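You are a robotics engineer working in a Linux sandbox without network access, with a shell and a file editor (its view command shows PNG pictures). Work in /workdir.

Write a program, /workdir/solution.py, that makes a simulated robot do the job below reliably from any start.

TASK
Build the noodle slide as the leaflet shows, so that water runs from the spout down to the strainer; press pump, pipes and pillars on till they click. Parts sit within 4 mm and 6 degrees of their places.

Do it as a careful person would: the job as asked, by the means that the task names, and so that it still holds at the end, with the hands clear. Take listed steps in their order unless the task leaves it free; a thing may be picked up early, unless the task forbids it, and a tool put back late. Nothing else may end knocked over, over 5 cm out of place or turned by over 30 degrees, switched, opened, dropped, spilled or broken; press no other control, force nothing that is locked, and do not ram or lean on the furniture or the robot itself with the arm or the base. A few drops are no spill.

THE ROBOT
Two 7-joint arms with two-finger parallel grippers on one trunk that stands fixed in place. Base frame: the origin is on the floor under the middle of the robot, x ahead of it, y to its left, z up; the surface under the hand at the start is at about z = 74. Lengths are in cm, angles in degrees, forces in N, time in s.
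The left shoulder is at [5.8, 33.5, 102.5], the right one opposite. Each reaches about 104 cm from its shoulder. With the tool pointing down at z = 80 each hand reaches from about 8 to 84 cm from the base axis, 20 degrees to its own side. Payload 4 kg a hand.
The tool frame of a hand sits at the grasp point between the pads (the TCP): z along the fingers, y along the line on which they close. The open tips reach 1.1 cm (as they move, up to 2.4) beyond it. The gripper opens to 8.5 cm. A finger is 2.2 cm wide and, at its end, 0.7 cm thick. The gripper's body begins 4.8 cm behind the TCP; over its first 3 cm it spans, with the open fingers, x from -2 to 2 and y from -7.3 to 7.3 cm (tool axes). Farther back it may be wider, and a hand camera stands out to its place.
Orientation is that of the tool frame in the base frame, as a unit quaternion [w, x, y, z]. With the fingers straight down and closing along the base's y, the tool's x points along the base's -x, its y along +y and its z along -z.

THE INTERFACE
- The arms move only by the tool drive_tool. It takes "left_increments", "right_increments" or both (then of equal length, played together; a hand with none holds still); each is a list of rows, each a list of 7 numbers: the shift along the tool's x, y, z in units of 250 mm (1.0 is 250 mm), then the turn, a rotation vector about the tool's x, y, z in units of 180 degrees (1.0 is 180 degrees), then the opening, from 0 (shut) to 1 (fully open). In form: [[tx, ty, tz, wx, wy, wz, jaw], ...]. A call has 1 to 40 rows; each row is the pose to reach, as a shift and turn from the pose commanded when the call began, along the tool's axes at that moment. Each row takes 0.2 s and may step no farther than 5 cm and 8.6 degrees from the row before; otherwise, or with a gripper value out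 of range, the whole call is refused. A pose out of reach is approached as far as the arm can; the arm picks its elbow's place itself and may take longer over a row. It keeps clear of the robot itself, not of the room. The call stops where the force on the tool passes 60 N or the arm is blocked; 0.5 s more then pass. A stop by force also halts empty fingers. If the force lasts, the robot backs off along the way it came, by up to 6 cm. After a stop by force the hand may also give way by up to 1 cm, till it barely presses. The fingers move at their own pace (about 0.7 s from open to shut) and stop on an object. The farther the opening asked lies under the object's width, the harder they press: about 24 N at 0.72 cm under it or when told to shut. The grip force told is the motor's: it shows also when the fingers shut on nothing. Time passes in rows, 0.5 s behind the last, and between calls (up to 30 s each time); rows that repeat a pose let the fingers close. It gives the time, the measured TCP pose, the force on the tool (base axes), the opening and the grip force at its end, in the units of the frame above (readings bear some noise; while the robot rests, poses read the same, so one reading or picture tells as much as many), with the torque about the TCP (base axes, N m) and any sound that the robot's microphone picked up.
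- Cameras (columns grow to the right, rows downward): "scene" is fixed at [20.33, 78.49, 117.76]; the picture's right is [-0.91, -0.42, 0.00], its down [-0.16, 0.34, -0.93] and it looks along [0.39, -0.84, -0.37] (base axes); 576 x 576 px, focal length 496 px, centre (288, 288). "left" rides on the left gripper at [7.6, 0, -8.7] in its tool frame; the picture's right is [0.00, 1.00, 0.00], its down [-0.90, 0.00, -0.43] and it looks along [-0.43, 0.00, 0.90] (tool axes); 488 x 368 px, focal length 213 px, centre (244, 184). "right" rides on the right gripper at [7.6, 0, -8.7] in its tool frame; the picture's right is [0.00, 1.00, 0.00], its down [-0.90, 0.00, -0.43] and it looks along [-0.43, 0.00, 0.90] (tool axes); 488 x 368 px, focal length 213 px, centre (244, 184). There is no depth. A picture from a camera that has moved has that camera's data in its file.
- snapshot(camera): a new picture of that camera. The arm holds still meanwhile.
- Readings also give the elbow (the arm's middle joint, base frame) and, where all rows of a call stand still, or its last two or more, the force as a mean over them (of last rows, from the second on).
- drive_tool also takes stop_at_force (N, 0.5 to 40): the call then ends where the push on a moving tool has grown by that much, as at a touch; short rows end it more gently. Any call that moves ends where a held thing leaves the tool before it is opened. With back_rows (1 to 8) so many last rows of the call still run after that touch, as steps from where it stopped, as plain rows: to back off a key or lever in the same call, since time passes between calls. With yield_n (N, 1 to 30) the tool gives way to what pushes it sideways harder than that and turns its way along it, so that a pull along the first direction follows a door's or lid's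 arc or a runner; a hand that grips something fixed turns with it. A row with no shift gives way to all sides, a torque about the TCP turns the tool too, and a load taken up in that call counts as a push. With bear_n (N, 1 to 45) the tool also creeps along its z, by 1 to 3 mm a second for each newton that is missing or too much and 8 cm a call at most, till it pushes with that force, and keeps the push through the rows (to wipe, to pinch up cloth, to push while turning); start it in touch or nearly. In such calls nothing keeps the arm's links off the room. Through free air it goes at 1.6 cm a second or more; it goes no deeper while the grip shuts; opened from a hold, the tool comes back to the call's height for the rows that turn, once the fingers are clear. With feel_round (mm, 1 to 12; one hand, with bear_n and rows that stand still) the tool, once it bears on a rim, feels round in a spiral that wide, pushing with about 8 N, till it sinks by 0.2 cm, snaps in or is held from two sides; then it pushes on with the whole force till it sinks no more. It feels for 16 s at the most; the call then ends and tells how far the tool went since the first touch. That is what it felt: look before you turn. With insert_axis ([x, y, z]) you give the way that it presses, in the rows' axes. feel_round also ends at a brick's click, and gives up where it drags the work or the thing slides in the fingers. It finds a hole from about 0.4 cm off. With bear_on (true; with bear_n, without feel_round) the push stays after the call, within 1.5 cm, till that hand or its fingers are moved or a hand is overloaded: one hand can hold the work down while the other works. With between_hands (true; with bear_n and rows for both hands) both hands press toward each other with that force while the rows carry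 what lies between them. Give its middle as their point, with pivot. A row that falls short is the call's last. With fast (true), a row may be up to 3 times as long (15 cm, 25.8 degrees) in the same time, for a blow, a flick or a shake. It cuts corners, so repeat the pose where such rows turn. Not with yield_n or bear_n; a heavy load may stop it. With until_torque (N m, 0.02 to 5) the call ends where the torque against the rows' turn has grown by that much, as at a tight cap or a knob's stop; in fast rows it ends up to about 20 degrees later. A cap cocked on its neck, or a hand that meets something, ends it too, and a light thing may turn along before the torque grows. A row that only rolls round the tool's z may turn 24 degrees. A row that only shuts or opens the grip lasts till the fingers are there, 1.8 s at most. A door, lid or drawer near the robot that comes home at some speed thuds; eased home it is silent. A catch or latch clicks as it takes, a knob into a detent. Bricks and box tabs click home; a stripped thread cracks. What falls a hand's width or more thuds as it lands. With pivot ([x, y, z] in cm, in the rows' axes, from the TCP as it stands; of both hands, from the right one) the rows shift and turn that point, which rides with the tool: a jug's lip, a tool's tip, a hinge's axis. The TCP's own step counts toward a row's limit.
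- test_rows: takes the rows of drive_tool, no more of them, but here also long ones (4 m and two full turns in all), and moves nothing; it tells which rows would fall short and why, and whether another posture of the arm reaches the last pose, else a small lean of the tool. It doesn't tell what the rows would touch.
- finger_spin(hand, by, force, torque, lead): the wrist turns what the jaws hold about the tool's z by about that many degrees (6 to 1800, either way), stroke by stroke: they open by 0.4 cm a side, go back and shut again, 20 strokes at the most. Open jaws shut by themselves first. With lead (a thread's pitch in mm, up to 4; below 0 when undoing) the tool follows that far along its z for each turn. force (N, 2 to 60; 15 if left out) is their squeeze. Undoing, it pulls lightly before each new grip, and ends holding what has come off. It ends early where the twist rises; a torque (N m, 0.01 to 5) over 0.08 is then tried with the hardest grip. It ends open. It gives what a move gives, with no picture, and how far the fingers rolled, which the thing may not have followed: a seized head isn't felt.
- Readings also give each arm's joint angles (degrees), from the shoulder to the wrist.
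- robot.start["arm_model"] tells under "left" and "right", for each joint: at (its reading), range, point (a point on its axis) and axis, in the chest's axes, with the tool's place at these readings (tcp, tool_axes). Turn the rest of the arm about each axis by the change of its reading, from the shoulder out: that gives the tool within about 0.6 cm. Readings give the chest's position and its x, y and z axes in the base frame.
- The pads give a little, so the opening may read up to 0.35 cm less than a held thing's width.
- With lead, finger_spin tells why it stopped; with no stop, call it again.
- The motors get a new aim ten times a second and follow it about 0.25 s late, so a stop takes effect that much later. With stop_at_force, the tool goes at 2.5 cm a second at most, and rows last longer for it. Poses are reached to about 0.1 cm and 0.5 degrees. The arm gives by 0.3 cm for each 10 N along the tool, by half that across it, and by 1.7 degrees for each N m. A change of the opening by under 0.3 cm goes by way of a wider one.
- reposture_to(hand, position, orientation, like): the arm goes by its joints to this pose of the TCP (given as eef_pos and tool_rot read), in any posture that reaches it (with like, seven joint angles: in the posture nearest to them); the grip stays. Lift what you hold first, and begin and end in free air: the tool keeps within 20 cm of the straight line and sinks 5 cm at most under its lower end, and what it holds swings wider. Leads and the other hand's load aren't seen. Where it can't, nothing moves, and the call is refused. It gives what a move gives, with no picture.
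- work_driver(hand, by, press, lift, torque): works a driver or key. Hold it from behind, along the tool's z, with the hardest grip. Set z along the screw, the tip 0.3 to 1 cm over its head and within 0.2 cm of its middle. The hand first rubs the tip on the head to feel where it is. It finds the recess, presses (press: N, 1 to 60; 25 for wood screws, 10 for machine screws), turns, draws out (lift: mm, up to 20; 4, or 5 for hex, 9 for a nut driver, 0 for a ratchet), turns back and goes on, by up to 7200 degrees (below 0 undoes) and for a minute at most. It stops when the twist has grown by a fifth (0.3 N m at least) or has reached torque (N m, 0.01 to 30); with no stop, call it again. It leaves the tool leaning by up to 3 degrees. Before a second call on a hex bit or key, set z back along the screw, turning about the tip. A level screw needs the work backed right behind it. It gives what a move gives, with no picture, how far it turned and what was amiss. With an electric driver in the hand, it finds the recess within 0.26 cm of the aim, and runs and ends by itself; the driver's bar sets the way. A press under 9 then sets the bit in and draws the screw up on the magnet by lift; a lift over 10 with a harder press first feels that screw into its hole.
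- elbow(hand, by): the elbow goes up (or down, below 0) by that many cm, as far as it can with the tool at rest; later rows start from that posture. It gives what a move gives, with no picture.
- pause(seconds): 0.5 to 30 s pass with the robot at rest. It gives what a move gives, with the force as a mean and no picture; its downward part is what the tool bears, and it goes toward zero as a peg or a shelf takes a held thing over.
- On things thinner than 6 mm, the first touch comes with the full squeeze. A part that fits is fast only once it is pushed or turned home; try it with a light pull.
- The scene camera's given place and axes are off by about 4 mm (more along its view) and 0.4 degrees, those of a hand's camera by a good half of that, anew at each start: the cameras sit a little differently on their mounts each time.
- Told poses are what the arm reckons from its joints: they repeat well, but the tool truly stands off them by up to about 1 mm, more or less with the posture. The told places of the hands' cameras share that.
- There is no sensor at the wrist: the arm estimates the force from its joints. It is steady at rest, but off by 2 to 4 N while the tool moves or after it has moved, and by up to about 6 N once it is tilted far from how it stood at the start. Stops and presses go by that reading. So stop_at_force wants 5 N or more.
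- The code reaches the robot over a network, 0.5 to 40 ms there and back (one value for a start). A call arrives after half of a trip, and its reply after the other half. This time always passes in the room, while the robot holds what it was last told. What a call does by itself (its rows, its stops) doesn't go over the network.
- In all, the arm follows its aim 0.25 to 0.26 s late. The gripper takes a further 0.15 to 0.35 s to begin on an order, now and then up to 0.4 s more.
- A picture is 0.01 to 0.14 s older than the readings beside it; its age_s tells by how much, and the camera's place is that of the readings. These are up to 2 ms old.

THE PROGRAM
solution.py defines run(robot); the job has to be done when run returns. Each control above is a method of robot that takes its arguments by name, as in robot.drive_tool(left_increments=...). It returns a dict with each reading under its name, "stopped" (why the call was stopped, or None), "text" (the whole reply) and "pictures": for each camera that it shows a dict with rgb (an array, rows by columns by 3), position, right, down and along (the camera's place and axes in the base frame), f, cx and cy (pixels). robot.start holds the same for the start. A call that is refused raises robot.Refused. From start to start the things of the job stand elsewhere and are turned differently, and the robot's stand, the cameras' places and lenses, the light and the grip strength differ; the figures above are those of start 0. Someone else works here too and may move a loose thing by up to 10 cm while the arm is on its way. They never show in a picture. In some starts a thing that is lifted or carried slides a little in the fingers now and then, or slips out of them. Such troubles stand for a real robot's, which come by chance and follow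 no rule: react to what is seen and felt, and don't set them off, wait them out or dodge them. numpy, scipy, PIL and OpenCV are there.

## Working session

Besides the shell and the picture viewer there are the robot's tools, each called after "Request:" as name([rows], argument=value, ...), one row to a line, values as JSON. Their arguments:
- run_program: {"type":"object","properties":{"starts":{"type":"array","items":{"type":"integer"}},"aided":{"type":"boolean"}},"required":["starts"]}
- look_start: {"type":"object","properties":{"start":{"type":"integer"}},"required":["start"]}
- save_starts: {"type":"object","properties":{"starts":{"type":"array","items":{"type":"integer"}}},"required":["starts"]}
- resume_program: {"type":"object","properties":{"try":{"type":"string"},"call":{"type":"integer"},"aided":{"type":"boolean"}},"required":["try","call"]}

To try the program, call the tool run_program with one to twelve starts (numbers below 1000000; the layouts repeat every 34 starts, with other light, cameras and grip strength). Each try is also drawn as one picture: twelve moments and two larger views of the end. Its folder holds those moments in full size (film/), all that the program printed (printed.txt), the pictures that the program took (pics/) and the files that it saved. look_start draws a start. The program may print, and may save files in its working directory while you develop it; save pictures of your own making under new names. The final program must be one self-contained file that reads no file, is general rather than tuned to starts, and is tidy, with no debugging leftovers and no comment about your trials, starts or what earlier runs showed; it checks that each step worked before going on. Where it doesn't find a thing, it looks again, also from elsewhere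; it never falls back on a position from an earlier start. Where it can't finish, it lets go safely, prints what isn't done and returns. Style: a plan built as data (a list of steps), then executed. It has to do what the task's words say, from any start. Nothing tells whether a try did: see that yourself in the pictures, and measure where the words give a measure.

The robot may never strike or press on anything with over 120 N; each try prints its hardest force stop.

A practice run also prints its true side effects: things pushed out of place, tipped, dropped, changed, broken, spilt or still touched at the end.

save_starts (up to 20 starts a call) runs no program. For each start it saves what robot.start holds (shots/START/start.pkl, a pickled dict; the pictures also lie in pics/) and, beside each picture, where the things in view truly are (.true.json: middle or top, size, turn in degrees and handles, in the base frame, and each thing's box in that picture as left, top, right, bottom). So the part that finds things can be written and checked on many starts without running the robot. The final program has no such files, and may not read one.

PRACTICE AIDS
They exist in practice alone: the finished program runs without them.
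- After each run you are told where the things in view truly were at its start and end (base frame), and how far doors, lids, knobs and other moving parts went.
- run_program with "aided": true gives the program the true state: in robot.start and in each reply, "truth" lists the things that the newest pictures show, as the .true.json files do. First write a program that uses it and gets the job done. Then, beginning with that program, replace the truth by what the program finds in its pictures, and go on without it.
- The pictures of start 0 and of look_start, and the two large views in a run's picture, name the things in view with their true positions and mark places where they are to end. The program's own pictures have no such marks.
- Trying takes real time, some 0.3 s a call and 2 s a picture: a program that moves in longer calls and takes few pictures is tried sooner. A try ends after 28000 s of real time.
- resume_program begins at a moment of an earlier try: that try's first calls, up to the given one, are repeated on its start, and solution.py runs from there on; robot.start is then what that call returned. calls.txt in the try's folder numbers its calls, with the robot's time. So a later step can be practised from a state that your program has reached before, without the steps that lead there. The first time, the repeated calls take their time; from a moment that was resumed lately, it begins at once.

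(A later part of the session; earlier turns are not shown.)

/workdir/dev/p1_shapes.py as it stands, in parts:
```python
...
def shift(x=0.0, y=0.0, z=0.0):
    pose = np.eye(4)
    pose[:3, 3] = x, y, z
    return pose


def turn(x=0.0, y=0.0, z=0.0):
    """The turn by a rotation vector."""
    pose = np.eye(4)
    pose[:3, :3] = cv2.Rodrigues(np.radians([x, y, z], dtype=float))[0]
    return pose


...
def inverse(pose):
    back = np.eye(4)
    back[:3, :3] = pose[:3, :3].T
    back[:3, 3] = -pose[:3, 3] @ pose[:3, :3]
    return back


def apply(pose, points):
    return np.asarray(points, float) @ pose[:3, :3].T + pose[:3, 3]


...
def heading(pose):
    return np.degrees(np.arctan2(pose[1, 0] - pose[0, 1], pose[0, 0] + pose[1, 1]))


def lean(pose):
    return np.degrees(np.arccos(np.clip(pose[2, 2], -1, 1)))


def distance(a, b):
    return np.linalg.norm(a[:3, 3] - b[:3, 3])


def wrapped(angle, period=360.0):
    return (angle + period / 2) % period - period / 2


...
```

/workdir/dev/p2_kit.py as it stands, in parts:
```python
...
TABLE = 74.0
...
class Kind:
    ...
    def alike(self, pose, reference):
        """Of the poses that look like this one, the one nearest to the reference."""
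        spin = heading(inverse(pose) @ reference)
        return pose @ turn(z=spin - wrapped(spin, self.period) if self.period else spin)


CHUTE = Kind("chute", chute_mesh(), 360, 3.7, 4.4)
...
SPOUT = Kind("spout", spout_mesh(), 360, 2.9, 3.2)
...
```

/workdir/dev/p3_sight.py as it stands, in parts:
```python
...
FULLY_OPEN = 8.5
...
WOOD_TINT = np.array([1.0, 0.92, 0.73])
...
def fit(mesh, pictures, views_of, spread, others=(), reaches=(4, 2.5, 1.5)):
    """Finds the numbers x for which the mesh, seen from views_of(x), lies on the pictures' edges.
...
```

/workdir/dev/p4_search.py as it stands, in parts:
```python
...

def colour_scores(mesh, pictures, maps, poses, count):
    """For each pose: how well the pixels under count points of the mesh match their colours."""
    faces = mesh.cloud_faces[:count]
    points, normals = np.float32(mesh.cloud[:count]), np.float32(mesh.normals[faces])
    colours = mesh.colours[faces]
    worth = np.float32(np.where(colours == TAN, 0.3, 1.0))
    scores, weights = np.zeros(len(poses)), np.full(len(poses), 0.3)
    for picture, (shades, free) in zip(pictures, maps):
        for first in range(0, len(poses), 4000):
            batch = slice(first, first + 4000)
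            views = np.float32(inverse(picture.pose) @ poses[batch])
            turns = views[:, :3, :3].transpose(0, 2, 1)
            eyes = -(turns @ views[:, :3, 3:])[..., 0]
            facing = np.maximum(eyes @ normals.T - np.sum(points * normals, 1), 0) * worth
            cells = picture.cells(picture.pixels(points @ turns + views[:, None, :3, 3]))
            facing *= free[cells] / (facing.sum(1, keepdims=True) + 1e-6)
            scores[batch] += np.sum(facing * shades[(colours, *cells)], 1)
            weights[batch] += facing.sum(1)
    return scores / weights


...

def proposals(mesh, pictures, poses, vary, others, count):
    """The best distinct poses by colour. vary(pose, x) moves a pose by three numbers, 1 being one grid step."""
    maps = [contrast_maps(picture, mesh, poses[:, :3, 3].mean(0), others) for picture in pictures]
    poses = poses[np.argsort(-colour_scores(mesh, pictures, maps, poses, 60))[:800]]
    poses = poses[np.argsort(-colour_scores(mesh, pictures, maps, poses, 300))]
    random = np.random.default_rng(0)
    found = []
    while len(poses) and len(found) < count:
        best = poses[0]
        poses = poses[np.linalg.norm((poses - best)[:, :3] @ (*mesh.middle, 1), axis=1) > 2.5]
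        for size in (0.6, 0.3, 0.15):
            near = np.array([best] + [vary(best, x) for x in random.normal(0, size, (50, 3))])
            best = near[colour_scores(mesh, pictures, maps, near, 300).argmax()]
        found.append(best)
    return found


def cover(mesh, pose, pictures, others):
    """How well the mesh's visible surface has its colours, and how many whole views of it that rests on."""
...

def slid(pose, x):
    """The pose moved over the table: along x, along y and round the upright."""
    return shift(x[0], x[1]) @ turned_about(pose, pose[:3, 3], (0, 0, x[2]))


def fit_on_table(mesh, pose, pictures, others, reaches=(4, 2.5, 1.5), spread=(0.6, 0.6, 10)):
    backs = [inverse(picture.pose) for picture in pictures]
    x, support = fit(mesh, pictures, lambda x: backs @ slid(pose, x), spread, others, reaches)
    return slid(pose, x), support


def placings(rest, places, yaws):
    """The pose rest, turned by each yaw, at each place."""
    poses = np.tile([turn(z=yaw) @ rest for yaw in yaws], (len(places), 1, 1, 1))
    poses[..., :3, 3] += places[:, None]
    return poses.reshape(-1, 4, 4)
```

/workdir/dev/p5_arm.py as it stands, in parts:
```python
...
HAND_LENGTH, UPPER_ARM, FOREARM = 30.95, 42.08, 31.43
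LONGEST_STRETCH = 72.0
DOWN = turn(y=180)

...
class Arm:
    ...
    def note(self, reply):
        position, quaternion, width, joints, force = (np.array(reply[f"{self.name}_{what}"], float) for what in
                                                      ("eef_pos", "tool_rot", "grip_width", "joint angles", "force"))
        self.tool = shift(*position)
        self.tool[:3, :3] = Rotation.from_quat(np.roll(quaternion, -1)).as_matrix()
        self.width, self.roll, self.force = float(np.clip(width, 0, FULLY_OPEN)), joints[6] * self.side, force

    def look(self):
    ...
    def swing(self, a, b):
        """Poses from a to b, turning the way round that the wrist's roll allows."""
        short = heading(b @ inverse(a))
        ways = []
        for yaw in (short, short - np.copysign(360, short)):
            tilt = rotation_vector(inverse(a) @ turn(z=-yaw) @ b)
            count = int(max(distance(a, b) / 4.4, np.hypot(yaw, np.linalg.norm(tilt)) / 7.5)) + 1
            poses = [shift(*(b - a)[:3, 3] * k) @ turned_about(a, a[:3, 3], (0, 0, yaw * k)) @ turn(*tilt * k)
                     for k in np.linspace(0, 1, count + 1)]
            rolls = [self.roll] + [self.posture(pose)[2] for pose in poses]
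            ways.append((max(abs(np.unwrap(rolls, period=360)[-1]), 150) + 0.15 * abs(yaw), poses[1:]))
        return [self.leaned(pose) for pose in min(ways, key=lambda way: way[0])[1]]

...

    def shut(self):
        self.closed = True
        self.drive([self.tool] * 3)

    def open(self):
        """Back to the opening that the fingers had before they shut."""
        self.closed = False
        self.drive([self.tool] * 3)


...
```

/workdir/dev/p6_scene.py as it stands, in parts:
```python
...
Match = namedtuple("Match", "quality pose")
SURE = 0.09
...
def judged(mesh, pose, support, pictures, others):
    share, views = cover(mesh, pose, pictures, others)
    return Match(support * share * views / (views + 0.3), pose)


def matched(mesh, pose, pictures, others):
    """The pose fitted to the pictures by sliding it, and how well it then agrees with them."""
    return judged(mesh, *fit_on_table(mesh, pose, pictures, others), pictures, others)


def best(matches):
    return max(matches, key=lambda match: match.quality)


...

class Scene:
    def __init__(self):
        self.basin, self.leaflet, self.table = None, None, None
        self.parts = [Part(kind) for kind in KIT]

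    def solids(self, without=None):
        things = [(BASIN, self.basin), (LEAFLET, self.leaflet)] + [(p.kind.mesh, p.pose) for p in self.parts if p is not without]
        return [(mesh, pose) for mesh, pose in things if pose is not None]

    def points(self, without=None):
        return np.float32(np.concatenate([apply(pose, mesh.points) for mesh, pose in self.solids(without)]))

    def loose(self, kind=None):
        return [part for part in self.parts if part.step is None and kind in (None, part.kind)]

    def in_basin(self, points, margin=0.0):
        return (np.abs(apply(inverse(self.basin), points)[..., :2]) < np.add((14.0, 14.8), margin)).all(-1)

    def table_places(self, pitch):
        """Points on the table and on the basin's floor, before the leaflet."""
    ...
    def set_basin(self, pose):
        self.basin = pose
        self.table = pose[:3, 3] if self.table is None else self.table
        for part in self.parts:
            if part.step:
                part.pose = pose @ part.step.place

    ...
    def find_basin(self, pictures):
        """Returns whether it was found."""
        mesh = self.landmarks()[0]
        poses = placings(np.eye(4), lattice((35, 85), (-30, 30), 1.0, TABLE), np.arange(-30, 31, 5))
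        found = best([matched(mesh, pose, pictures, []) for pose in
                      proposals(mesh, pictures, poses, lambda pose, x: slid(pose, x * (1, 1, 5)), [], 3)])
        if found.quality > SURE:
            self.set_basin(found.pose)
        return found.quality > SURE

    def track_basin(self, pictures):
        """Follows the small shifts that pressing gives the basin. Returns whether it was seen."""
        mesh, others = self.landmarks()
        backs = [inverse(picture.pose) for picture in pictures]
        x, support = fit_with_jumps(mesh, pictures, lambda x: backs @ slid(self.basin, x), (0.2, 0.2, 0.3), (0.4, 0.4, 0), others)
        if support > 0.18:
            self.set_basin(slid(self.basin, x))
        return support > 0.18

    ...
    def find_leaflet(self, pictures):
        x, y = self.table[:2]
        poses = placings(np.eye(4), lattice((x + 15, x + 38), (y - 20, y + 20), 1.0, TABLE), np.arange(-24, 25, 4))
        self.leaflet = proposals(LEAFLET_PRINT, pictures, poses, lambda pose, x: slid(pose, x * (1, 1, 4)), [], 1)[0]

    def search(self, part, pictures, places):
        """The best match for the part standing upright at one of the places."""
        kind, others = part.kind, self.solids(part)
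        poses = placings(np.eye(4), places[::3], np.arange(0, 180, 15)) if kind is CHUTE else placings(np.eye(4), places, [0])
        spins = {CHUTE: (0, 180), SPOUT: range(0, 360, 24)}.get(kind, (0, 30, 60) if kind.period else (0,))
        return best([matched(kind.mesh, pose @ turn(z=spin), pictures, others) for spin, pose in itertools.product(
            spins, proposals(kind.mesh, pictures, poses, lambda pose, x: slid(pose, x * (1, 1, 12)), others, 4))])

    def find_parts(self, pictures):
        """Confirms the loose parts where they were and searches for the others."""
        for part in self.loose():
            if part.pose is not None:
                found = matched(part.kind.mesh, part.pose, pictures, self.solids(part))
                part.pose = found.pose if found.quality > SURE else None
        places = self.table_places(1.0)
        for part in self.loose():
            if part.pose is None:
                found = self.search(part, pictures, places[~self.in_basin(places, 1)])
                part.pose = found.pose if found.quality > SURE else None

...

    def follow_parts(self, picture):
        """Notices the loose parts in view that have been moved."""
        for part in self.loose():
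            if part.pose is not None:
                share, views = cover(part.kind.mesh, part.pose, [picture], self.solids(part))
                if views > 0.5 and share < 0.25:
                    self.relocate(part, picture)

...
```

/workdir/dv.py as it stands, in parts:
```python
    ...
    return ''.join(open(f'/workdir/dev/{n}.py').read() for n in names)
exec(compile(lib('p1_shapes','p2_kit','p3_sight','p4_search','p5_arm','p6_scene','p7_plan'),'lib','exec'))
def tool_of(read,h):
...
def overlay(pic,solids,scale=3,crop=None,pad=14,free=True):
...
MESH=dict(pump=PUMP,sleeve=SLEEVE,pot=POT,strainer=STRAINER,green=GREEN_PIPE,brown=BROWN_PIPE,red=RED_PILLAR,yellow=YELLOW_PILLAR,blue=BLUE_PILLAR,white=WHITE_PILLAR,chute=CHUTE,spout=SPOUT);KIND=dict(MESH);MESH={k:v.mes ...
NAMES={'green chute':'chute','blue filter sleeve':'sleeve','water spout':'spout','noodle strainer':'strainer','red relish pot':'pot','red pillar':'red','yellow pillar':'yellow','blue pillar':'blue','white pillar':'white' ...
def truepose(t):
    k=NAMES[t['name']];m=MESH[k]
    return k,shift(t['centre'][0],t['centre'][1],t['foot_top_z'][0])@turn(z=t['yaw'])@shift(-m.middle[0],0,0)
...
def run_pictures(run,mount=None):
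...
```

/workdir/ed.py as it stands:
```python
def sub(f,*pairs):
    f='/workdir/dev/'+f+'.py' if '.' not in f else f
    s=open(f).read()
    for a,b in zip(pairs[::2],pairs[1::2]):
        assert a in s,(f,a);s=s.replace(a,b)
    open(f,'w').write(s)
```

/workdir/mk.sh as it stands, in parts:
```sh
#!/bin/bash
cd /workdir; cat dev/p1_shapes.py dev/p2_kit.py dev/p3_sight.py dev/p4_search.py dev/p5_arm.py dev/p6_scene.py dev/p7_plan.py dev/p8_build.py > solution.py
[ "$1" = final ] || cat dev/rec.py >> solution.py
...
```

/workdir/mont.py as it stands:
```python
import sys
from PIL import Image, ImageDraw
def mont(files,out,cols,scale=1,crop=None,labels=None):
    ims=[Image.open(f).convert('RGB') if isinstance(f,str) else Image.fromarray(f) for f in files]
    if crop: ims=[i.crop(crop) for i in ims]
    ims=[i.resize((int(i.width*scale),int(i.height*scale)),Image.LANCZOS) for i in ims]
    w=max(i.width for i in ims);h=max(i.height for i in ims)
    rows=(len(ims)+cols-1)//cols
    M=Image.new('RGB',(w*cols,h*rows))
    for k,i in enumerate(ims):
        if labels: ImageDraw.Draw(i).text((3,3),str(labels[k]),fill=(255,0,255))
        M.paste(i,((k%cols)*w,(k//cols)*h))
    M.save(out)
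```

```bash
cd /workdir && cat > t27.py <<'E'
from dv import *
np.set_printoptions(precision=2,suppress=True,linewidth=200)
ims=[];lab=[]
def truths(P):
    T={}
    for p in P:
        for t in p.truth:
            if t['name'] in NAMES: T[(t['name'],tuple(np.round(t['centre'])))]=truepose(t)
    return list(T.values())
for run,name,near in (('016_start11','chute',(40,33)),('016_start17','spout',(37,16)),('016_start34','strainer',(47,-27))):
    P,m=run_pictures(run);P=P[:8];T=truths(P)
    pose=min([b for a,b in T if a==name],key=lambda b:np.linalg.norm(b[:2,3]-near));oth=[(MESH[a],b) for a,b in T if b is not pose]
    q,s=fit_on_table(MESH[name],pose,P,oth);print(run,pose[:3,3],heading(pose),s,cover(MESH[name],q,P,oth))
    cs=sorted(P,key=lambda p:-cover(MESH[name],q,[p],oth)[1])[:3]
    for p in cs:
        im=overlay(p,[(MESH[name],q)],3,True,25);ims.append(cv2.resize(im,None,fx=300/max(im.shape),fy=300/max(im.shape)));lab.append(f'{p.call} %.2f %.2f'%cover(MESH[name],q,[p],oth))
P,m=run_pictures('016_start35')
for c in (132,138,143):
    p=[p for p in P if p.call==c][0];T=truths([p]);pose=[b for a,b in T if a=='strainer'][0];print(c,pose[:3,3],[t['tilt'] for t in p.truth if 'strainer' in t['name']])
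    oth=[(MESH[a],b) for a,b in T if b is not pose];q,s=fit_on_table(MESH['strainer'],pose,[p],oth);print(s,cover(MESH['strainer'],q,[p],oth))
    im=overlay(p,[(MESH['strainer'],q)],3,True,25);ims.append(cv2.resize(im,None,fx=300/max(im.shape),fy=300/max(im.shape)));lab.append(str(c))
mont(ims,'v/a.png',6,1.0,labels=lab)
E
python t27.py; sed -n '/^\[162\]/,/^\[184\]/p' runs/016_start35/trace.txt | cut -c1-330
```

```text
016_start11 [40.41 33.74 74.  ] -83.0 0.31162447189619513 (np.float64(0.6631580297531953), np.float64(2.4450991535772824))
016_start17 [36.78 16.67 74.  ] 92.0 0.5217943377772736 (np.float64(0.8560874907142837), np.float64(1.891230490060416))
016_start34 [ 47.4 -27.   74. ] 156.0 0.44956335017886523 (np.float64(0.9649091818351855), np.float64(3.4492265190436213))
132 [ 47.9 -30.7  74. ] [0]
0.2692049595295237 (np.float64(0.9018644545534642), np.float64(0.9999999901826095))
138 [47.8  0.7 78. ] [3]
0.20663551303385153 (np.float64(0.8309326857724675), np.float64(0.9370732965311988))
143 [47.6  0.8 74.3] [9]
0.207881779541321 (np.float64(0.9151268854165865), np.float64(0.9999999906563626))
[162]     track_basin -> True <[56.45 -8.8  74.  ] yaw-0.8 lean0.0> 
[162]     find_parts ->  chute:[54.4 23.7] chute:[75.5 27.7] chute:[62.2 19.2] chute:[45.5 21.7] red pillar:[ 65.2 -28.1] yellow pillar:[ 68.3 -47.4] blue pillar:[ 47.3 -44.7] brown pipe:[ 64.6 -53.5] green pipe:[ 57.5 -42.9] spout:[38.2 13.9] strainer:[47.9  0.7] white pillar:[ 72.6 -41.8] 
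[162] attempt  set the strainer into the large ring 0
[162] pick  T(5.5 left strainer <[47.91  0.72 75.13] yaw129.7 lean8.7> tilt24 o8.5 [0.  0.  4.2] 15 135)
[166]     relocate ->  strainer<[47.9   0.65 75.13] yaw144.7 lean8.7> 
[168]       {'stop_at_force': 9.0} -> [47.32, 0.88, 79.19] F[1.3, -1.9, 0.4] w8.53  
[170]     relocate ->  strainer<[47.96  0.57 75.13] yaw144.7 lean8.7> 
[172]     pick ->  w7.77 hold <[ 0.12  0.12 -0.17] yaw-0.0 lean1.3> 12s
[176]     check_hold -> ([-0.02  0.    0.03 -0.03  0.06  0.04] 0.47)  
[176]     track_basin -> True <[56.42 -8.72 74.  ] yaw-1.0 lean0.0> 
[178]       {'stop_at_force': 8.0} -> [47.57, 0.77, 78.95] F[0.1, 1.3, 0.3] w7.77 stopped in row 9 (left hand): the force on the tool changed by as much 
[178]     seat -> True gap -0.04 6s
[181]     track_basin -> True <[56.43 -8.73 74.  ] yaw-1.0 lean0.0> 
[181]     check_seat -> ([-0.06  0.05 -0.02] 0.36 0.00 0.36)  
[181] attempt  press the green pipe onto the pump 0
[181] pick  T(0.0 right green pipe <[ 57.53 -42.94  74.  ] yaw-5.6 lean0.0> tilt0 o3.3 [0.  0.  8.2] 180 210)
[186]     relocate ->  green pipe<[ 57.54 -42.8   74.  ] yaw174.4 lean0.0> 
[188]       {'stop_at_force': 9.0} -> [57.61, -42.77, 82.25] F[1.3, -0.6, 1.5] w3.36  
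[190]     relocate ->  green pipe<[ 57.52 -42.82  74.  ] yaw174.4 lean0.0> 
[192]     pick ->  w1.77 hold <[0.03 0.01 0.1 ] yaw0.0 lean0.3> 10s
[196]     check_hold -> ([-0.01 -0.    0.01 -0.07 -0.16  0.  ] 0.48)  
[196]     track_basin -> True <[56.49 -8.69 74.  ] yaw-0.8 lean0.0> 
[198]       {'stop_at_force': 8.0} -> [52.03, -4.2, 86.49] F[0.0, -0.8, 0.2] w1.77  
[199]       {'bear_n': 12.0} -> [52.07, -4.15, 86.18] F[-1.8, -2.3, 12.6] w1.77  snap
[199]     seat -> True gap 0.07 9s
[201]    !! attempt the right hand fell short of its aim
[201] recover 
[203]    !! recover the right hand fell short of its aim
[203] recover 
[205]    !! recover the right hand fell short of its aim
[205] recover 
[224]     track_basin -> True <[56.48 -8.75 74.  ] yaw-0.8 lean0.0> 
[224]     find_parts ->  chute:[54.3 23.7] chute:[75.6 27.7] chute:[62.2 19.1] chute:[45.5 21.7] red pillar:[ 65.2 -28. ] yellow pillar:[ 68.4 -47.3] blue pillar:[ 47.4 -44.6] brown pipe:[ 64.7 -53.4] green pipe:[52.1 -4.2] spout:[38.3 14. ] white pillar:[ 72.6 -41.7] 
[224] attempt  press the green pipe onto the pump 1
[224] pick  T(0.2 right green pipe <[52.09 -4.16 78.07] yaw-147.0 lean0.1> tilt0 o3.3 [0.  0.  8.2] 0 210)
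[226]    !! pick the right hand fell short of its aim
[226]    !! attempt the right hand fell short of its aim
[226] recover 
[245]     track_basin -> True <[56.48 -8.8  74.  ] yaw-0.9 lean0.0> 
[245]     find_parts ->  chute:[54.4 23.8] chute:[75.6 27.7] chute:[62.2 19.2] chute:[45.4 21.7] red pillar:[ 65.3 -28. ] yellow pillar:[ 68.4 -47.3] blue pillar:[ 47.4 -44.8] brown pipe:[ 64.7 -53.5] green pipe:[52.1 -4.2] spout:[38.2 14. ] white pillar:[ 72.6 -41.7] 
[245] attempt  press the green pipe onto the pump 2
[245] pick  T(0.2 right green pipe <[52.07 -4.23 78.07] yaw-148.2 lean0.1> tilt0 o3.3 [0.  0.  8.2] 0 210)
[248]     relocate ->  green pipe<[52.04 -4.11 78.07] yaw-148.2 lean0.1> 
[250]       {'stop_at_force': 9.0} -> [52.11, -4.39, 92.39] F[-0.4, 0.3, 1.3] w3.31  
[252]     relocate ->  green pipe<[52.05 -4.11 78.07] yaw-148.2 lean0.1> 
[254]     pick ->  w1.8 hold <[-0.05  0.02  0.09] yaw0.0 lean0.3> 7s
[255]       {} -> [52.05, -4.14, 90.22] F[-0.8, 0.0, -0.6] w1.8  pop
[258]     check_hold -> ([-0.03 -0.    0.01 -0.01 -0.69 -0.01] 0.47)  
[258]     track_basin -> True <[56.32 -8.57 74.  ] yaw-0.7 lean0.0> 
[260]       {'stop_at_force': 8.0} -> [51.86, -4.0, 87.5] F[-0.2, 0.1, 2.5] w1.8 stopped in row 6 (right hand): the force on the tool changed by as muc 
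[261]       {'bear_n': 12.0} -> [51.84, -4.05, 86.41] F[-1.5, -0.2, 0.4] w1.8  
[262]       {'bear_n': 24.0} -> [51.88, -4.07, 86.27] F[-6.0, -5.6, 23.0] w1.8  snap
[262]     seat -> True gap 0.15 9s
[264]    !! attempt the right hand fell short of its aim
[264] recover 
[266]    !! recover the right hand fell short of its aim
[266] recover 
[285]     track_basin -> True <[56.31 -8.68 74.  ] yaw-0.9 lean0.0> 
[285]     find_parts ->  chute:[54.4 23.8] chute:[75.6 27.7] chute:[62.2 19.1] chute:[45.4 21.6] red pillar:[ 65.2 -28. ] yellow pillar:[ 68.3 -47.3] blue pillar:[ 47.3 -44.6] brown pipe:[ 64.7 -53.5] green pipe:[51.9 -4.1] spout:[38.2 13.9] white pillar:[ 72.5 -41.7] 
[285] attempt  press the green pipe onto the pump 3
[285] pick  T(0.1 right green pipe <[51.89 -4.1  78.15] yaw-148.3 lean0.4> tilt0 o3.3 [0.  0.  8.2] 0 210)
[288]     relocate ->  green pipe<[51.87 -4.07 78.15] yaw-148.3 lean0.4> 
[290]       {'stop_at_force': 9.0} -> [51.85, -4.04, 86.3] F[0.1, 0.3, 1.2] w3.31  
[292]     relocate ->  green pipe<[51.89 -4.06 78.15] yaw-148.3 lean0.4> 
[294]     pick ->  w1.8 hold <[ 0.05 -0.   -0.01] yaw-0.0 lean0.3> 11s
[295]       {} -> [51.94, -4.01, 90.46] F[0.1, 0.7, 0.2] w1.8  pop
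[298]     check_hold -> ([ 0.04 -0.    0.03  0.01 -0.64  0.  ] 0.49)  
[298]     track_basin -> True <[56.2  -8.54 74.  ] yaw-0.5 lean0.0> 
[300]       {'stop_at_force': 8.0} -> [51.74, -4.03, 86.43] F[1.2, -0.2, 1.2] w1.8 stopped in row 10 (right hand): the force on the tool changed by as mu snap
[300]     seat -> True gap 0.19 7s
[303]     track_basin -> True <[56.17 -8.55 74.  ] yaw-0.5 lean0.0> 
[303]     check_seat -> ([-0.02  0.01  0.17] 0.81 0.00 0.34)  
[303] attempt  press the white pillar onto the white peg 0
[303] pick  T(3.1 right white pillar <[ 72.53 -41.69  74.  ] yaw72.1 lean0.0> tilt12 o4.7 [0.  0.  2.9] 180 180)
[307]     relocate ->  white pillar<[ 72.6  -41.78  74.  ] yaw-108.5 lean0.0> 
[309]       {'stop_at_force': 9.0} -> [72.55, -41.83, 76.82] F[0.3, -0.1, 1.6] w4.73  
[311]     relocate ->  white pillar<[ 72.57 -41.77  74.  ] yaw-108.3 lean0.0> 
[313]     pick ->  w3.19 hold <[0.11 0.03 0.03] yaw0.1 lean0.2> 8s
[317]     check_hold -> ([ 0.   -0.01  0.04  0.02 -0.57 -0.13] 0.44)  
[317]     track_basin -> True <[56.12 -8.68 74.  ] yaw-0.5 lean0.0> 
[319]       {'stop_at_force': 8.0} -> [57.95, -0.16, 77.56] F[-0.3, 0.2, 2.1] w3.19 stopped in row 10 (right hand): the force on the tool changed by as mu snap
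[319]     seat -> True gap 0.05 10s
[322]     track_basin -> True <[56.14 -8.57 74.  ] yaw-0.5 lean0.0> 
[322]     check_seat -> ([-0.34 -0.01  0.37] 0.73 0.58 0.29)  
[322] attempt  press the blue pillar onto the blue peg 0
[322] pick  T(0.1 right blue pillar <[ 47.26 -44.64  74.  ] yaw-12.0 lean0.0> tilt0 o3.5 [0.  0.  5.4] 180 180)
[326]     relocate ->  blue pillar<[ 47.33 -44.63  74.  ] yaw168.1 lean0.0> 
[328]       {'stop_at_force': 9.0} -> [47.37, -44.62, 79.38] F[-0.2, 0.6, 1.7] w3.48  
[330]     relocate ->  blue pillar<[ 47.36 -44.62  74.  ] yaw168.5 lean0.0> 
[332]     pick ->  w2.0 hold <[0.01 0.02 0.04] yaw0.6 lean0.0> 7s
[336]     check_hold -> ([-0.01  0.01  0.02 -0.   -0.    0.04] 0.50)  
[336]     track_basin -> True <[56.12 -8.61 74.  ] yaw-0.4 lean0.0> 
[338]       {'stop_at_force': 8.0} -> [64.65, -10.33, 80.03] F[1.2, -0.5, 1.0] w2.0 stopped in row 10 (right hand): the force on the tool changed by as mu snap
[338]     seat -> True gap 0.05 8s
[341]     track_basin -> True <[56.13 -8.6  74.  ] yaw-0.5 lean0.0> 
[341]     check_seat -> ([-0.07 -0.03  0.14] 0.21 -0.32 0.36)  
[341] attempt  press the yellow pillar onto the yellow peg 0
[341] pick  T(0.1 right yellow pillar <[ 68.3  -47.32  74.  ] yaw1.6 lean0.0> tilt0 o3.5 [0. 0. 9.] 180 180)
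[345]     relocate ->  yellow pillar<[ 68.31 -47.38  74.  ] yaw-179.3 lean0.0> 
[347]       {'stop_at_force': 9.0} -> [68.31, -47.35, 83.01] F[0.2, -0.6, 1.7] w3.48  
[349]     relocate ->  yellow pillar<[ 68.37 -47.39  74.  ] yaw-180.0 lean0.0> 
[351]     pick ->  w2.0 hold <[-0.04  0.01  0.05] yaw1.3 lean0.2> 7s
[355]     check_hold -> ([-0.04  0.03  0.52  0.08  0.27  0.31] 0.59)  
[355]     track_basin -> True <[56.03 -8.54 74.  ] yaw-0.5 lean0.0> 
[357]       {'stop_at_force': 8.0} -> [54.45, -17.08, 84.11] F[1.8, -1.2, 1.2] w2.0 stopped in row 11 (right hand): the force on the tool changed by as mu snap
[357]     seat -> True gap 0.04 8s
[360]     track_basin -> True <[56.08 -8.58 74.  ] yaw-0.6 lean0.0> 
[360]     check_seat -> ([-0.16 -0.03  0.18] 0.32 -0.58 0.39)  
[360] attempt  press the red pillar onto the red peg 0
[360] pick  T(0.2 right red pillar <[ 65.22 -28.01  74.  ] yaw50.9 lean0.0> tilt0 o3.5 [ 0.  0. 13.] 90 180)
[364]     relocate ->  red pillar<[ 65.23 -28.09  74.  ] yaw139.6 lean0.0> 
[366]       {'stop_at_force': 9.0} -> [65.22, -28.06, 86.97] F[0.1, 0.0, -0.2] w3.48  
[368]     relocate ->  red pillar<[ 65.29 -28.12  74.  ] yaw140.3 lean0.0> 
[370]     pick ->  w2.0 hold <[0.02 0.09 0.06] yaw0.4 lean0.4> 8s
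[374]     check_hold -> ([-0.01  0.01  0.02  0.03  0.08  0.02] 0.57)  
[374]     track_basin -> True <[56.01 -8.44 74.  ] yaw-0.5 lean0.0> 
[376]       {'stop_at_force': 8.0} -> [47.63, -6.9, 87.61] F[1.8, -1.9, 1.8] w2.0 stopped in row 11 (right hand): the force on the tool changed by as mu snap
[376]     seat -> True gap 0.05 8s
[379]     track_basin -> True <[56.08 -8.47 74.  ] yaw-0.5 lean0.0> 
[379]     check_seat -> ([-0.09  0.01  0.  ] 0.50 0.11 0.38)  
[379] attempt  set a chute on the white pillar 0
[379] pick  T(0.2 right chute <[45.41 21.63 74.  ] yaw-93.2 lean0.0> tilt0 o5.9 [0.  0.  3.7] 0 0)
[383]     relocate ->  chute<[45.42 21.78 74.  ] yaw-92.9 lean0.0> 
[385]       {'stop_at_force': 9.0} -> [45.39, 21.77, 77.62] F[0.4, -0.3, 0.1] w5.97  
[387]     relocate ->  chute<[45.43 21.69 74.  ] yaw-92.7 lean0.0> 
[389]     pick ->  w4.41 hold <[ 0.2   0.01 -0.01] yaw-0.1 lean0.0> 7s
[393]     check_hold -> ([-0.03  0.   -0.11 -0.02  0.63 -0.19] 0.38)  
[393]     track_basin -> True <[56.12 -8.49 74.  ] yaw-0.6 lean0.0> 
[395]       {'stop_at_force': 8.0} -> [58.01, -0.11, 81.79] F[-0.9, 0.2, 2.6] w4.41 stopped in row 11 (right hand): the force on the tool changed by as mu 
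[395]     seat -> True gap 0.20 8s
[398]     track_basin -> True <[56.1  -8.45 74.  ] yaw-0.3 lean0.0> 
[398]     check_seat -> ([-0.05  0.1   0.2 ] 1.20 -0.01 0.26)  
[398] attempt  set a chute on the blue pillar 0
[398] pick  T(1.7 right chute <[54.38 23.75 74.  ] yaw90.1 lean0.0> tilt12 o5.9 [0.  0.  3.7] 0 0)
[402]     relocate ->  chute<[54.46 23.74 74.  ] yaw90.6 lean0.0> 
[404]       {'stop_at_force': 9.0} -> [54.44, 23.76, 77.73] F[1.0, 0.1, 0.3] w5.92  
[406]     relocate ->  chute<[54.53 23.81 74.  ] yaw90.7 lean0.0> 
[408]     pick ->  w4.41 hold <[-0.03 -0.04  0.01] yaw0.5 lean0.3> 7s
[412]     check_hold -> ([-0.01  0.01 -0.11 -0.    0.71 -0.  ] 0.44)  
[412]     track_basin -> True <[56.17 -8.6  74.  ] yaw-0.7 lean0.0> 
[414]       {'stop_at_force': 8.0} -> [64.56, -10.32, 85.79] F[2.0, 0.1, 1.2] w4.41 stopped in row 11 (right hand): the force on the tool changed by as mu 
[414]     seat -> True gap 0.20 7s
[417]     track_basin -> True <[56.12 -8.66 74.  ] yaw-0.8 lean0.0> 
[417]     check_seat -> ([ 0.06  0.15 -0.01] 0.51 -0.05 0.28)  
[417] attempt  set a chute on the yellow pillar 0
[417] pick  T(0.9 left chute <[75.63 27.7  74.  ] yaw-70.1 lean0.0> tilt6 o5.9 [0.  0.  3.7] 0 0)
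[422]     relocate ->  chute<[75.69 27.83 74.  ] yaw-69.8 lean0.0> 
[424]       {'stop_at_force': 9.0} -> [75.74, 27.78, 77.67] F[1.3, 0.3, 1.9] w5.92  
[426]     relocate ->  chute<[75.73 27.77 74.  ] yaw-69.9 lean0.0> 
[428]     pick ->  w4.41 hold <[-0.06 -0.05 -0.2 ] yaw-0.0 lean0.0> 9s
[432]     check_hold -> ([-0.01 -0.   -0.04 -0.    0.22 -0.07] 0.51)  
[432]     track_basin -> True <[56.13 -8.72 74.  ] yaw-0.7 lean0.0> 
[434]       {'stop_at_force': 8.0} -> [54.42, -17.12, 90.87] F[0.8, -2.6, -1.0] w4.41 stopped in row 8 (left hand): the force on the tool changed by as much 
[435]       {'bear_n': 12.0} -> [54.42, -17.13, 89.82] F[-3.0, 4.9, 11.0] w4.41  
[435]     seat -> True gap -0.05 10s
[438]     track_basin -> True <[56.08 -8.75 74.  ] yaw-0.5 lean0.0> 
[438]     check_seat -> ([0.03 0.02 0.2 ] 0.69 -0.22 0.44)  
[438] attempt  set a chute on the red pillar 0
[438] pick  T(0.3 left chute <[62.19 19.13 74.  ] yaw-95.7 lean0.0> tilt0 o5.9 [0.  0.  3.7] 0 0)
[442]     relocate ->  chute<[62.29 19.3  74.  ] yaw-95.5 lean0.0> 
[444]       {'stop_at_force': 9.0} -> [62.35, 19.28, 77.61] F[0.6, -2.1, -0.6] w5.92  
[446]     relocate ->  chute<[62.24 19.25 74.  ] yaw-95.6 lean0.0> 
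[448]     pick ->  w4.41 hold <[ 0.02 -0.07 -0.12] yaw0.0 lean0.2> 8s
[452]     check_hold -> ([-0.01 -0.   -0.01 -0.    0.41 -0.11] 0.49)  
[452]     track_basin -> True <[56.1  -8.67 74.  ] yaw-0.6 lean0.0> 
[454]       {'stop_at_force': 8.0} -> [47.7, -6.9, 94.93] F[0.6, 1.1, 0.9] w4.41 stopped in row 7 (left hand): the force on the tool changed by as much 
[455]       {'bear_n': 12.0} -> [47.67, -6.88, 94.9] F[0.2, 3.0, 10.8] w4.41  
[456]       {'bear_n': 8.0, 'feel_round': 5} -> [47.59, -6.82, 93.78] F[-0.2, 0.7, 0.1] w4.41 stopped in row 8 (left hand): it sank and bears again, or is held from 
[456]     seat -> True gap -0.03 11s
[459]     track_basin -> True <[56.11 -8.56 74.  ] yaw-0.5 lean0.0> 
[459]     check_seat -> ([-0.01  0.01  0.07] 1.01 -0.08 0.44)  
[459] attempt  press the brown pipe onto the green pipe 0
[459] pick  T(2.8 right brown pipe <[ 64.7  -53.48  74.  ] yaw7.9 lean0.0> tilt0 o3.3 [0.  0.  5.2] 150 180)
[463]     relocate ->  brown pipe<[ 64.55 -53.39  74.  ] yaw157.9 lean0.0> 
[465]       {'stop_at_force': 9.0} -> [64.55, -53.31, 79.19] F[-0.6, 0.3, 2.3] w3.31  
[467]     relocate ->  brown pipe<[ 64.51 -53.44  74.  ] yaw157.9 lean0.0> 
[469]     pick ->  w1.8 hold <[-0.06  0.01  0.09] yaw0.0 lean0.3> 9s
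[473]     check_hold -> ([-0.03 -0.    0.01  0.   -0.54 -0.01] 0.37)  
[473]     track_basin -> True <[56.13 -8.65 74.  ] yaw-0.6 lean0.0> 
[475]       {'stop_at_force': 8.0} -> [51.57, -4.05, 93.63] F[1.0, 1.9, 1.6] w1.8 stopped in row 11 (right hand): the force on the tool changed by as mu snap
[475]     seat -> True gap 0.11 9s
[478]     track_basin -> True <[56.11 -8.52 74.  ] yaw-0.7 lean0.0> 
[478]     check_seat -> ([ 0.04  0.02 -0.07] 0.12 -0.00 0.25)  
[478] attempt  set the spout on the brown pipe, over the top chute 0
[478] pick  T(0.2 left spout <[38.18 13.93 74.  ] yaw86.2 lean0.0> tilt0 o4.7 [0.  0.  2.9] 0 0)
[483]     relocate ->  spout<[38.22 13.97 74.  ] yaw87.9 lean0.0> 
[485]       {'stop_at_force': 9.0} -> [38.19, 13.92, 76.89] F[0.9, 0.0, 0.2] w4.73  
[487]     relocate ->  spout<[38.25 13.97 74.  ] yaw88.2 lean0.0> 
[489]     pick ->  w3.19 hold <[ 0.04  0.03 -0.11] yaw-0.3 lean0.5> 10s
[493]     check_hold -> ([ 0.06 -0.01  0.03  0.01 -0.07 -0.07] 0.42)  
[493]     track_basin -> True <[56.05 -8.62 74.  ] yaw-0.7 lean0.0> 
[495]       {'stop_at_force': 8.0} -> [51.65, -3.99, 99.47] F[-0.2, -0.4, 1.3] w3.19 stopped in row 8 (left hand): the force on the tool changed by as much 
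[496]       {'bear_n': 12.0} -> [51.64, -3.98, 99.39] F[-0.9, -1.0, 11.4] w3.19  
[497]       {'bear_n': 8.0, 'feel_round': 5} -> [51.65, -3.96, 99.1] F[-0.3, -1.2, 9.3] w3.19  
[497]     seat -> True gap 0.46 40s
[500]     track_basin -> True <[56.04 -8.59 74.  ] yaw-0.7 lean0.0> 
[500]     check_seat -> ([-0.    0.01 -0.11] 0.57 -1.65 0.38)  
```

View /workdir/v/a.png

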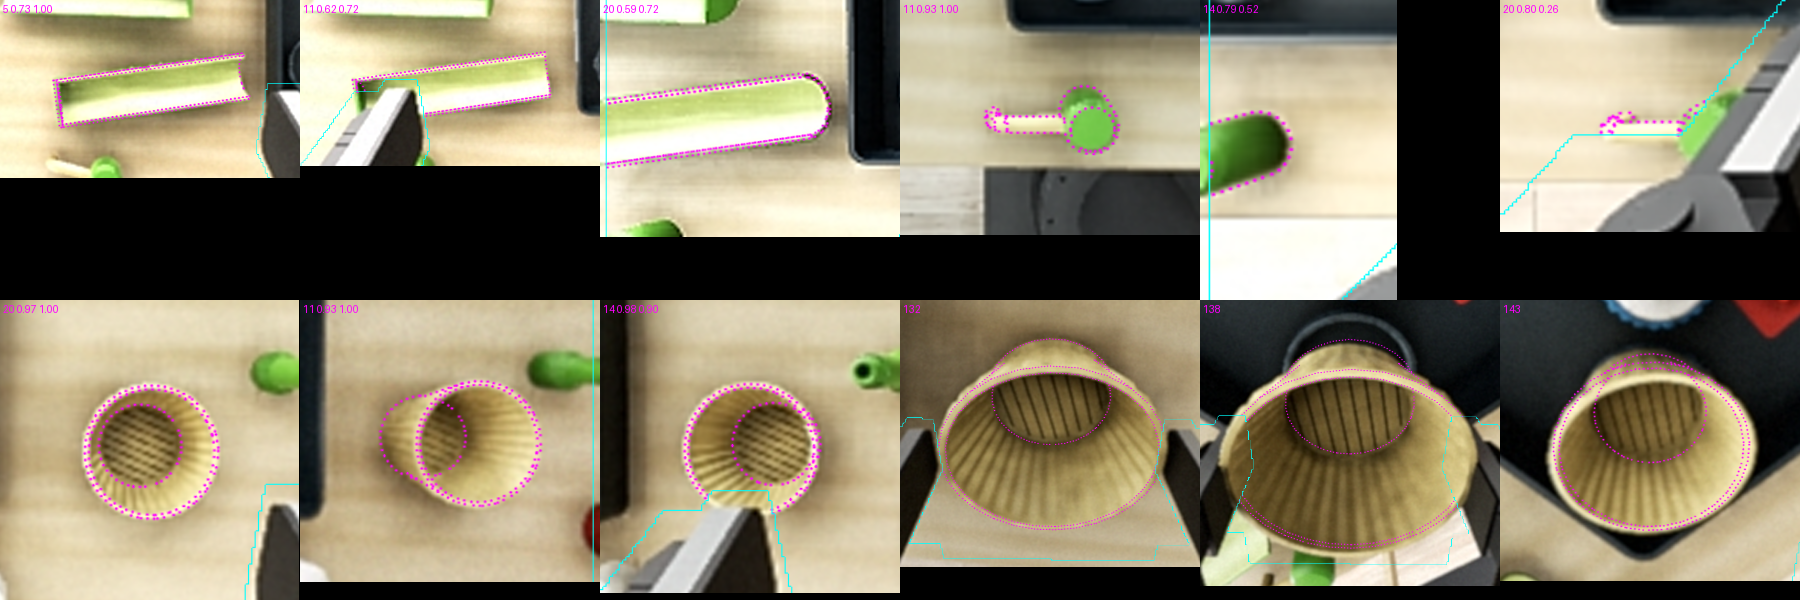

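```bash
cd /workdir && cp -r dev dev_016 && rm dev/p3_old.py && grep -c "track_basin -> False" runs/01[1-6]*/trace.txt | grep -v ":0"; cat > e.py <<'E'
from ed import sub
sub('p1_shapes','from scipy.spatial import cKDTree','from scipy.spatial import ConvexHull, cKDTree')
sub('p2_kit','''class Kind:
''','''def side_rests(mesh, period):
    """The poses in which the mesh lies still on a side, with its middle over the origin."""
    planes = ConvexHull(mesh.vertices).equations
    centre, rests = mesh.cloud.mean(0), {}
    for plane in planes[np.abs(planes[:, 2]) < 0.6]:
        under = centre - (plane[:3] @ centre + plane[3]) * plane[:3]
        if (planes[:, :3] @ under + planes[:, 3]).max() < 0.01:
            yaw = np.degrees(np.arctan2(plane[1], plane[0])) if period == 360 else 0.0
            rest = turn(y=np.degrees(np.arccos(-plane[2]))) @ turn(z=-yaw)
            rests[round(yaw / 90), round(plane[2], 1)] = shift(*-apply(rest, mesh.middle)[:2], -apply(rest, mesh.vertices)[:, 2].min()) @ rest
    return list(rests.values())


class Kind:
''','''self.width = name, mesh, period, height, width
''','''self.width = name, mesh, period, height, width
        self.side_rests = side_rests(mesh, period)
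''')
sub('p3_sight','''        gains = WOOD_TINT / np.median(colours / colours[:, 1:2], 0)
''','''        gains = WOOD_TINT / np.median([WOOD_TINT, *(colours / colours[:, 1:2])], 0)
''')
E
python e.py; python - <<'E'
from dv import *
np.set_printoptions(precision=2,suppress=True)
for k in KIND.values(): print(k.name,[(round(lean(r),1),r[:3,3],r[2,:3]) for r in k.side_rests])
E
```

```text
pump [(np.float64(90.0), array([-2.39,  0.  ,  1.82]), array([-1.,  0.,  0.]))]
blue sleeve [(np.float64(90.0), array([-1.4 ,  0.  ,  2.16]), array([-1.,  0.,  0.]))]
red pot [(np.float64(86.0), array([-2. ,  0. ,  2.2]), array([-1.  ,  0.  ,  0.07]))]
strainer [(np.float64(75.5), array([-1.94,  0.  ,  2.75]), array([-0.97,  0.  ,  0.25]))]
green pipe [(np.float64(92.8), array([-5.89,  0.  ,  1.42]), array([-1.  ,  0.  , -0.05]))]
brown pipe [(np.float64(94.4), array([-4.29,  0.  ,  1.46]), array([-1.  ,  0.  , -0.08]))]
red pillar [(np.float64(92.5), array([-8.37,  0.  ,  1.66]), array([-1.  ,  0.  , -0.04]))]
yellow pillar [(np.float64(93.5), array([-6.36,  0.  ,  1.69]), array([-1.  ,  0.  , -0.06]))]
blue pillar [(np.float64(96.0), array([-4.35,  0.  ,  1.76]), array([-0.99,  0.  , -0.1 ]))]
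white pillar [(np.float64(107.0), array([-2.27,  0.  ,  2.04]), array([-0.96,  0.  , -0.29]))]
chute [(np.float64(94.1), array([-2.36, -0.  ,  9.4 ]), array([ 1.  , -0.  , -0.07])), (np.float64(78.5), array([-2.33, -0.06,  1.4 ]), array([ 0.01, -0.98,  0.2 ])), (np.float64(85.9), array([-2.36,  0.  ,  8.85]), array([-1.  ,  0.  ,  0.07])), (np.float64(78.5), array([-2.33,  0.06,  1.4 ]), array([0.01, 0.98, 0.2 ])), (np.float64(94.1), array([-2.36,  0.  ,  9.4 ]), array([ 1.  ,  0.  , -0.07]))]
spout [(np.float64(90.0), array([-1.59,  0.3 ,  1.6 ]), array([ 0.99, -0.13,  0.  ])), (np.float64(90.0), array([-1.59, -0.3 ,  1.6 ]), array([0.99, 0.13, 0.  ])), (np.float64(90.0), array([-1.59,  2.28,  1.61]), array([-0.2 , -0.98,  0.  ])), (np.float64(90.0), array([-1.59, -2.28,  1.61]), array([-0.2 ,  0.98,  0.  ]))]
```

```bash
cd /workdir && cat > e.py <<'E'
from ed import sub
import re
s=open('dev/p2_kit.py').read()
a=s.index('def side_rests');b=s.index('class Kind')
s=s[:a]+'''def side_rest(mesh):
    """The pose in which a round or square mesh lies on its side, with its middle over the origin."""
    rest = min((turn(y=angle) for angle in np.arange(70, 110, 0.25)),
               key=lambda pose: apply(pose, mesh.cloud.mean(0))[2] - apply(pose, mesh.vertices)[:, 2].min())
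    return shift(-apply(rest, mesh.middle)[0], 0, -apply(rest, mesh.vertices)[:, 2].min()) @ rest


'''+s[b:]
s=s.replace('''        self.side_rests = side_rests(mesh, period)
''','''        self.fallen = side_rest(mesh) if period < 360 else None
''')
open('dev/p2_kit.py','w').write(s)
sub('p1_shapes','from scipy.spatial import ConvexHull, cKDTree','from scipy.spatial import cKDTree')

sub('p5_arm','''LONGEST_STRETCH = 72.0
''','''SHORTEST_STRETCH, LONGEST_STRETCH = 30.0, 72.0
''','''        self.width, self.roll, self.force = float(np.clip(width, 0, FULLY_OPEN)), joints[6] * self.side, force
''','''        self.width, self.joints = float(np.clip(width, 0, FULLY_OPEN)), joints
''','''        position, quaternion, width, joints, force = (np.array(reply[f"{self.name}_{what}"], float) for what in
                                                      ("eef_pos", "tool_rot", "grip_width", "joint angles", "force"))
''','''        position, quaternion, width, joints = (np.array(reply[f"{self.name}_{what}"], float)
                                               for what in ("eef_pos", "tool_rot", "grip_width", "joint angles"))
''','''            rolls = [self.roll] +''','''            rolls = [self.joints[6] * self.side] +''',
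'''    def shut(self):''','''    def is_wound(self):
        """Passing the elbow round the shoulder's upright axis winds that joint toward its limit."""
        return abs(self.joints[2]) > 65 or self.joints[1] < -5

    def unwind(self):
        """Takes the plain posture for the pose at rest."""
        like = [0, 7, 37, 94, -4, 80, 12]
        quaternion = np.roll(Rotation.from_matrix(self.tool[:3, :3]).as_quat(), 1)
        try:
            self.note(self.robot.reposture_to(hand=self.name, position=self.tool[:3, 3].tolist(),
                                              orientation=quaternion.tolist(), like=like))
        except self.robot.Refused:
            print(f"the {self.name} arm keeps its posture")

    def shut(self):''')

s=open('dev/p6_scene.py').read()
a=s.index('    def search(self');b=s.index('    def follow_parts')
s=s[:a]+'''    def search(self, part, pictures, places, count=4):
        """The best match for the part standing upright at one of the places."""
        kind, others = part.kind, self.solids(part)
        poses = placings(np.eye(4), places[::3], np.arange(0, 180, 15)) if kind is CHUTE else placings(np.eye(4), places, [0])
        yaws = {CHUTE: (0, 180), SPOUT: range(0, 360, 24)}.get(kind, (0, 30, 60) if kind.period else (0,))
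        return best([matched(kind.mesh, pose @ turn(z=yaw), pictures, others)
                     for yaw, pose in itertools.product(yaws, proposals(kind.mesh, pictures, poses, 12, others, count))])

    def search_fallen(self, part, pictures, places, count):
        """The best match for the part lying on its side at one of the places."""
        kind, others = part.kind, self.solids(part)
        poses = placings(kind.fallen, places[::2], np.arange(0, 360, 10))
        return best([matched(kind.mesh, slid(pose, (0, 0, yaw)), pictures, others)
                     for yaw, pose in itertools.product((0, -7, 7), proposals(kind.mesh, pictures, poses, 8, others, count))])

    def find_parts(self, pictures):
        """Confirms the loose parts where they were, then searches for the others, ever more widely."""
        places = self.table_places(1.0)

        def where_it_was(part):
            return [] if part.pose is None else [matched(part.kind.mesh, part.pose, pictures, self.solids(part))]

        def beside_the_basin(part):
            return [self.search(part, pictures, places[~self.in_basin(places, 1)])]

        def anywhere(part):
            searches = [self.search] + [self.search_fallen] * (part.kind.fallen is not None)
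            return [search(part, pictures, places, 12) for search in searches]

        missing = self.loose()
        for matches, enough in ((where_it_was, SURE), (beside_the_basin, 1.5 * SURE), (anywhere, SURE)):
            for part in missing:
                found = best([Match(enough, None)] + matches(part))
                part.pose = found.pose
            missing = [part for part in missing if part.pose is None]

    def relocate(self, part, picture):
        """Refits a loose part in the picture; where it isn't at its place, searches round about."""
        found = matched(part.kind.mesh, part.pose, [picture], self.solids(part), (7, 4, 2.5, 1.5))
        if found.quality < 2 * SURE and lean(part.pose) < 5 and part.pose[2, 3] < TABLE + 1:
            places = self.table_places(0.7)
            other = self.search(part, [picture], places[np.argsort(np.linalg.norm(places - part.pose[:3, 3], axis=1))[:1100]])
            if other.quality > 1.5 * max(found.quality, SURE):
                found = other
        part.pose = part.kind.alike(found.pose, part.pose) if found.quality > 0.7 * SURE else None

    def is_gone(self, part, pictures):
        share, views = cover(part.kind.mesh, part.pose, pictures, self.solids(part))
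        return views > 0.5 and share < 0.25

'''+s[b:]
open('dev/p6_scene.py','w').write(s)
sub('p6_scene','''            if part.pose is not None:
                share, views = cover(part.kind.mesh, part.pose, [picture], self.solids(part))
                if views > 0.5 and share < 0.25:
                    self.relocate(part, picture)
''','''            if part.pose is not None and self.is_gone(part, [picture]):
                self.relocate(part, picture)
''','''def matched(mesh, pose, pictures, others):''','''def matched(mesh, pose, pictures, others, reaches=(4, 2.5, 1.5)):''',
'''    return judged(mesh, *fit_on_table(mesh, pose, pictures, others), pictures, others)
''','''    backs = [inverse(picture.pose) for picture in pictures]
    x, support = fit(mesh, pictures, lambda x: backs @ slid(pose, x), (0.6, 0.6, 10), others, reaches)
    return judged(mesh, slid(pose, x), support, pictures, others)
''','''        found = best([matched(mesh, pose, pictures, []) for pose in
                      proposals(mesh, pictures, poses, lambda pose, x: slid(pose, x * (1, 1, 5)), [], 3)])
''','''        found = best([matched(mesh, pose, pictures, []) for pose in proposals(mesh, pictures, poses, 5, [], 3)])
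''','poses, lambda pose, x: slid(pose, x * (1, 1, 4)), [], 1)[0]','poses, 4, [], 1)[0]',
'''        self.basin, self.leaflet, self.table = None, None, None
''','''        self.basin, self.leaflet = None, None
        self.table = np.array([58.0, 0.0, TABLE])
''','''        self.basin = pose
        self.table = pose[:3, 3] if self.table is None else self.table
''','''        self.table = pose[:3, 3] if self.basin is None else self.table
        self.basin = pose
''','''np.concatenate([apply(pose, mesh.points) for mesh, pose in self.solids(without)]))''','''np.concatenate([[self.table]] + [apply(pose, mesh.points) for mesh, pose in self.solids(without)]))''',
'''class Scene:
''','''class Scene:
    """table is the point that the searches centre on: straight ahead at first, then where the basin was found."""

''')
s=open('dev/p4_search.py').read()
a=s.index('def fit_on_table');b=s.index('def placings');s=s[:a]+s[b:]
a=s.index('def slid');b=s.index('def placings');sl=s[a:b];s=s[:a]+s[b:]
s=s.replace('def colour_scores',sl+'def colour_scores',1)
s=s.replace('def proposals(mesh, pictures, poses, vary, others, count)','def proposals(mesh, pictures, poses, yaw_pitch, others, count)').replace('The best distinct poses by colour. vary(pose, x) moves a pose by three numbers, 1 being one grid step.','The best distinct poses by colour, refined between the places and yaws that were given.').replace('[vary(best, x) for x in','[slid(best, x * (1, 1, yaw_pitch)) for x in')
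open('dev/p4_search.py','w').write(s)
open('dv.py','a').write('''
def fit_on_table(mesh, pose, pictures, others, reaches=(4, 2.5, 1.5), spread=(0.6, 0.6, 10)):
    backs = [inverse(picture.pose) for picture in pictures]
    x, support = fit(mesh, pictures, lambda x: backs @ slid(pose, x), spread, others, reaches)
    return slid(pose, x), support
def truths(P):
    T={}
    for p in P:
        for t in p.truth:
            if t['name'] in NAMES: T[(t['name'],tuple(np.round(t['centre'])))]=(*truepose(t),t)
    return list(T.values())
''')
E
python e.py; cat > t28.py <<'E'
from dv import *
np.set_printoptions(precision=2,suppress=True,linewidth=200)
# first surveys: find_parts against truth
for pat in sys.argv[1:]:
  for d in sorted(glob.glob(f'runs/{pat}*')):
    run=d[5:];P,m=run_pictures(run);P=P[:8];T=truths(P);sc=Scene();t=time.time();assert sc.find_basin(P);sc.find_leaflet(P);sc.find_parts(P);bad=[];qs=[]
    for p in sc.parts:
        if p.pose is None: bad.append(p.kind.name+' none');continue
        b=min([b for a,b,_ in T if KIND[a] is p.kind],key=lambda b:distance(b,p.pose))
        y=abs(wrapped(heading(b)-heading(p.pose),p.kind.period)) if p.kind.period else 0
        if distance(b,p.pose)>.6 or y>7 or lean(p.pose)>1: bad.append(f'{p.kind.name} d{distance(b,p.pose):.1f} y{y:.0f} l{lean(p.pose):.0f}')
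        qs.append((round(matched(p.kind.mesh,p.pose,P,sc.solids(p)).quality,2),p.kind.name))
    print(run,bad,[(float(a),b) for a,b in sorted(qs)[:3]],f'{time.time()-t:.0f}s',flush=True)
E
OMP_NUM_THREADS=1 timeout 560 python t28.py 016
```

```text
016_start11 ['chute d1.4 y0 l0'] [(0.15, 'chute'), (0.18, 'chute'), (0.22, 'white pillar')] 15s
016_start12 [] [(0.19, 'white pillar'), (0.2, 'blue sleeve'), (0.25, 'chute')] 14s
016_start13 [] [(0.22, 'chute'), (0.22, 'chute'), (0.22, 'white pillar')] 14s
016_start14 [] [(0.18, 'chute'), (0.2, 'chute'), (0.22, 'chute')] 16s
016_start16 [] [(0.17, 'white pillar'), (0.18, 'blue pillar'), (0.18, 'blue sleeve')] 19s
016_start17 [] [(0.2, 'white pillar'), (0.23, 'pump'), (0.24, 'chute')] 14s
016_start18 [] [(0.14, 'white pillar'), (0.2, 'blue sleeve'), (0.2, 'chute')] 12s
016_start19 [] [(0.17, 'white pillar'), (0.22, 'chute'), (0.23, 'blue pillar')] 12s
016_start3 [] [(0.16, 'white pillar'), (0.23, 'chute'), (0.24, 'chute')] 12s
016_start34 [] [(0.17, 'chute'), (0.19, 'white pillar'), (0.2, 'chute')] 11s
016_start35 [] [(0.15, 'blue pillar'), (0.19, 'white pillar'), (0.25, 'chute')] 11s
016_start9 [] [(0.22, 'white pillar'), (0.23, 'chute'), (0.25, 'blue pillar')] 11s
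```

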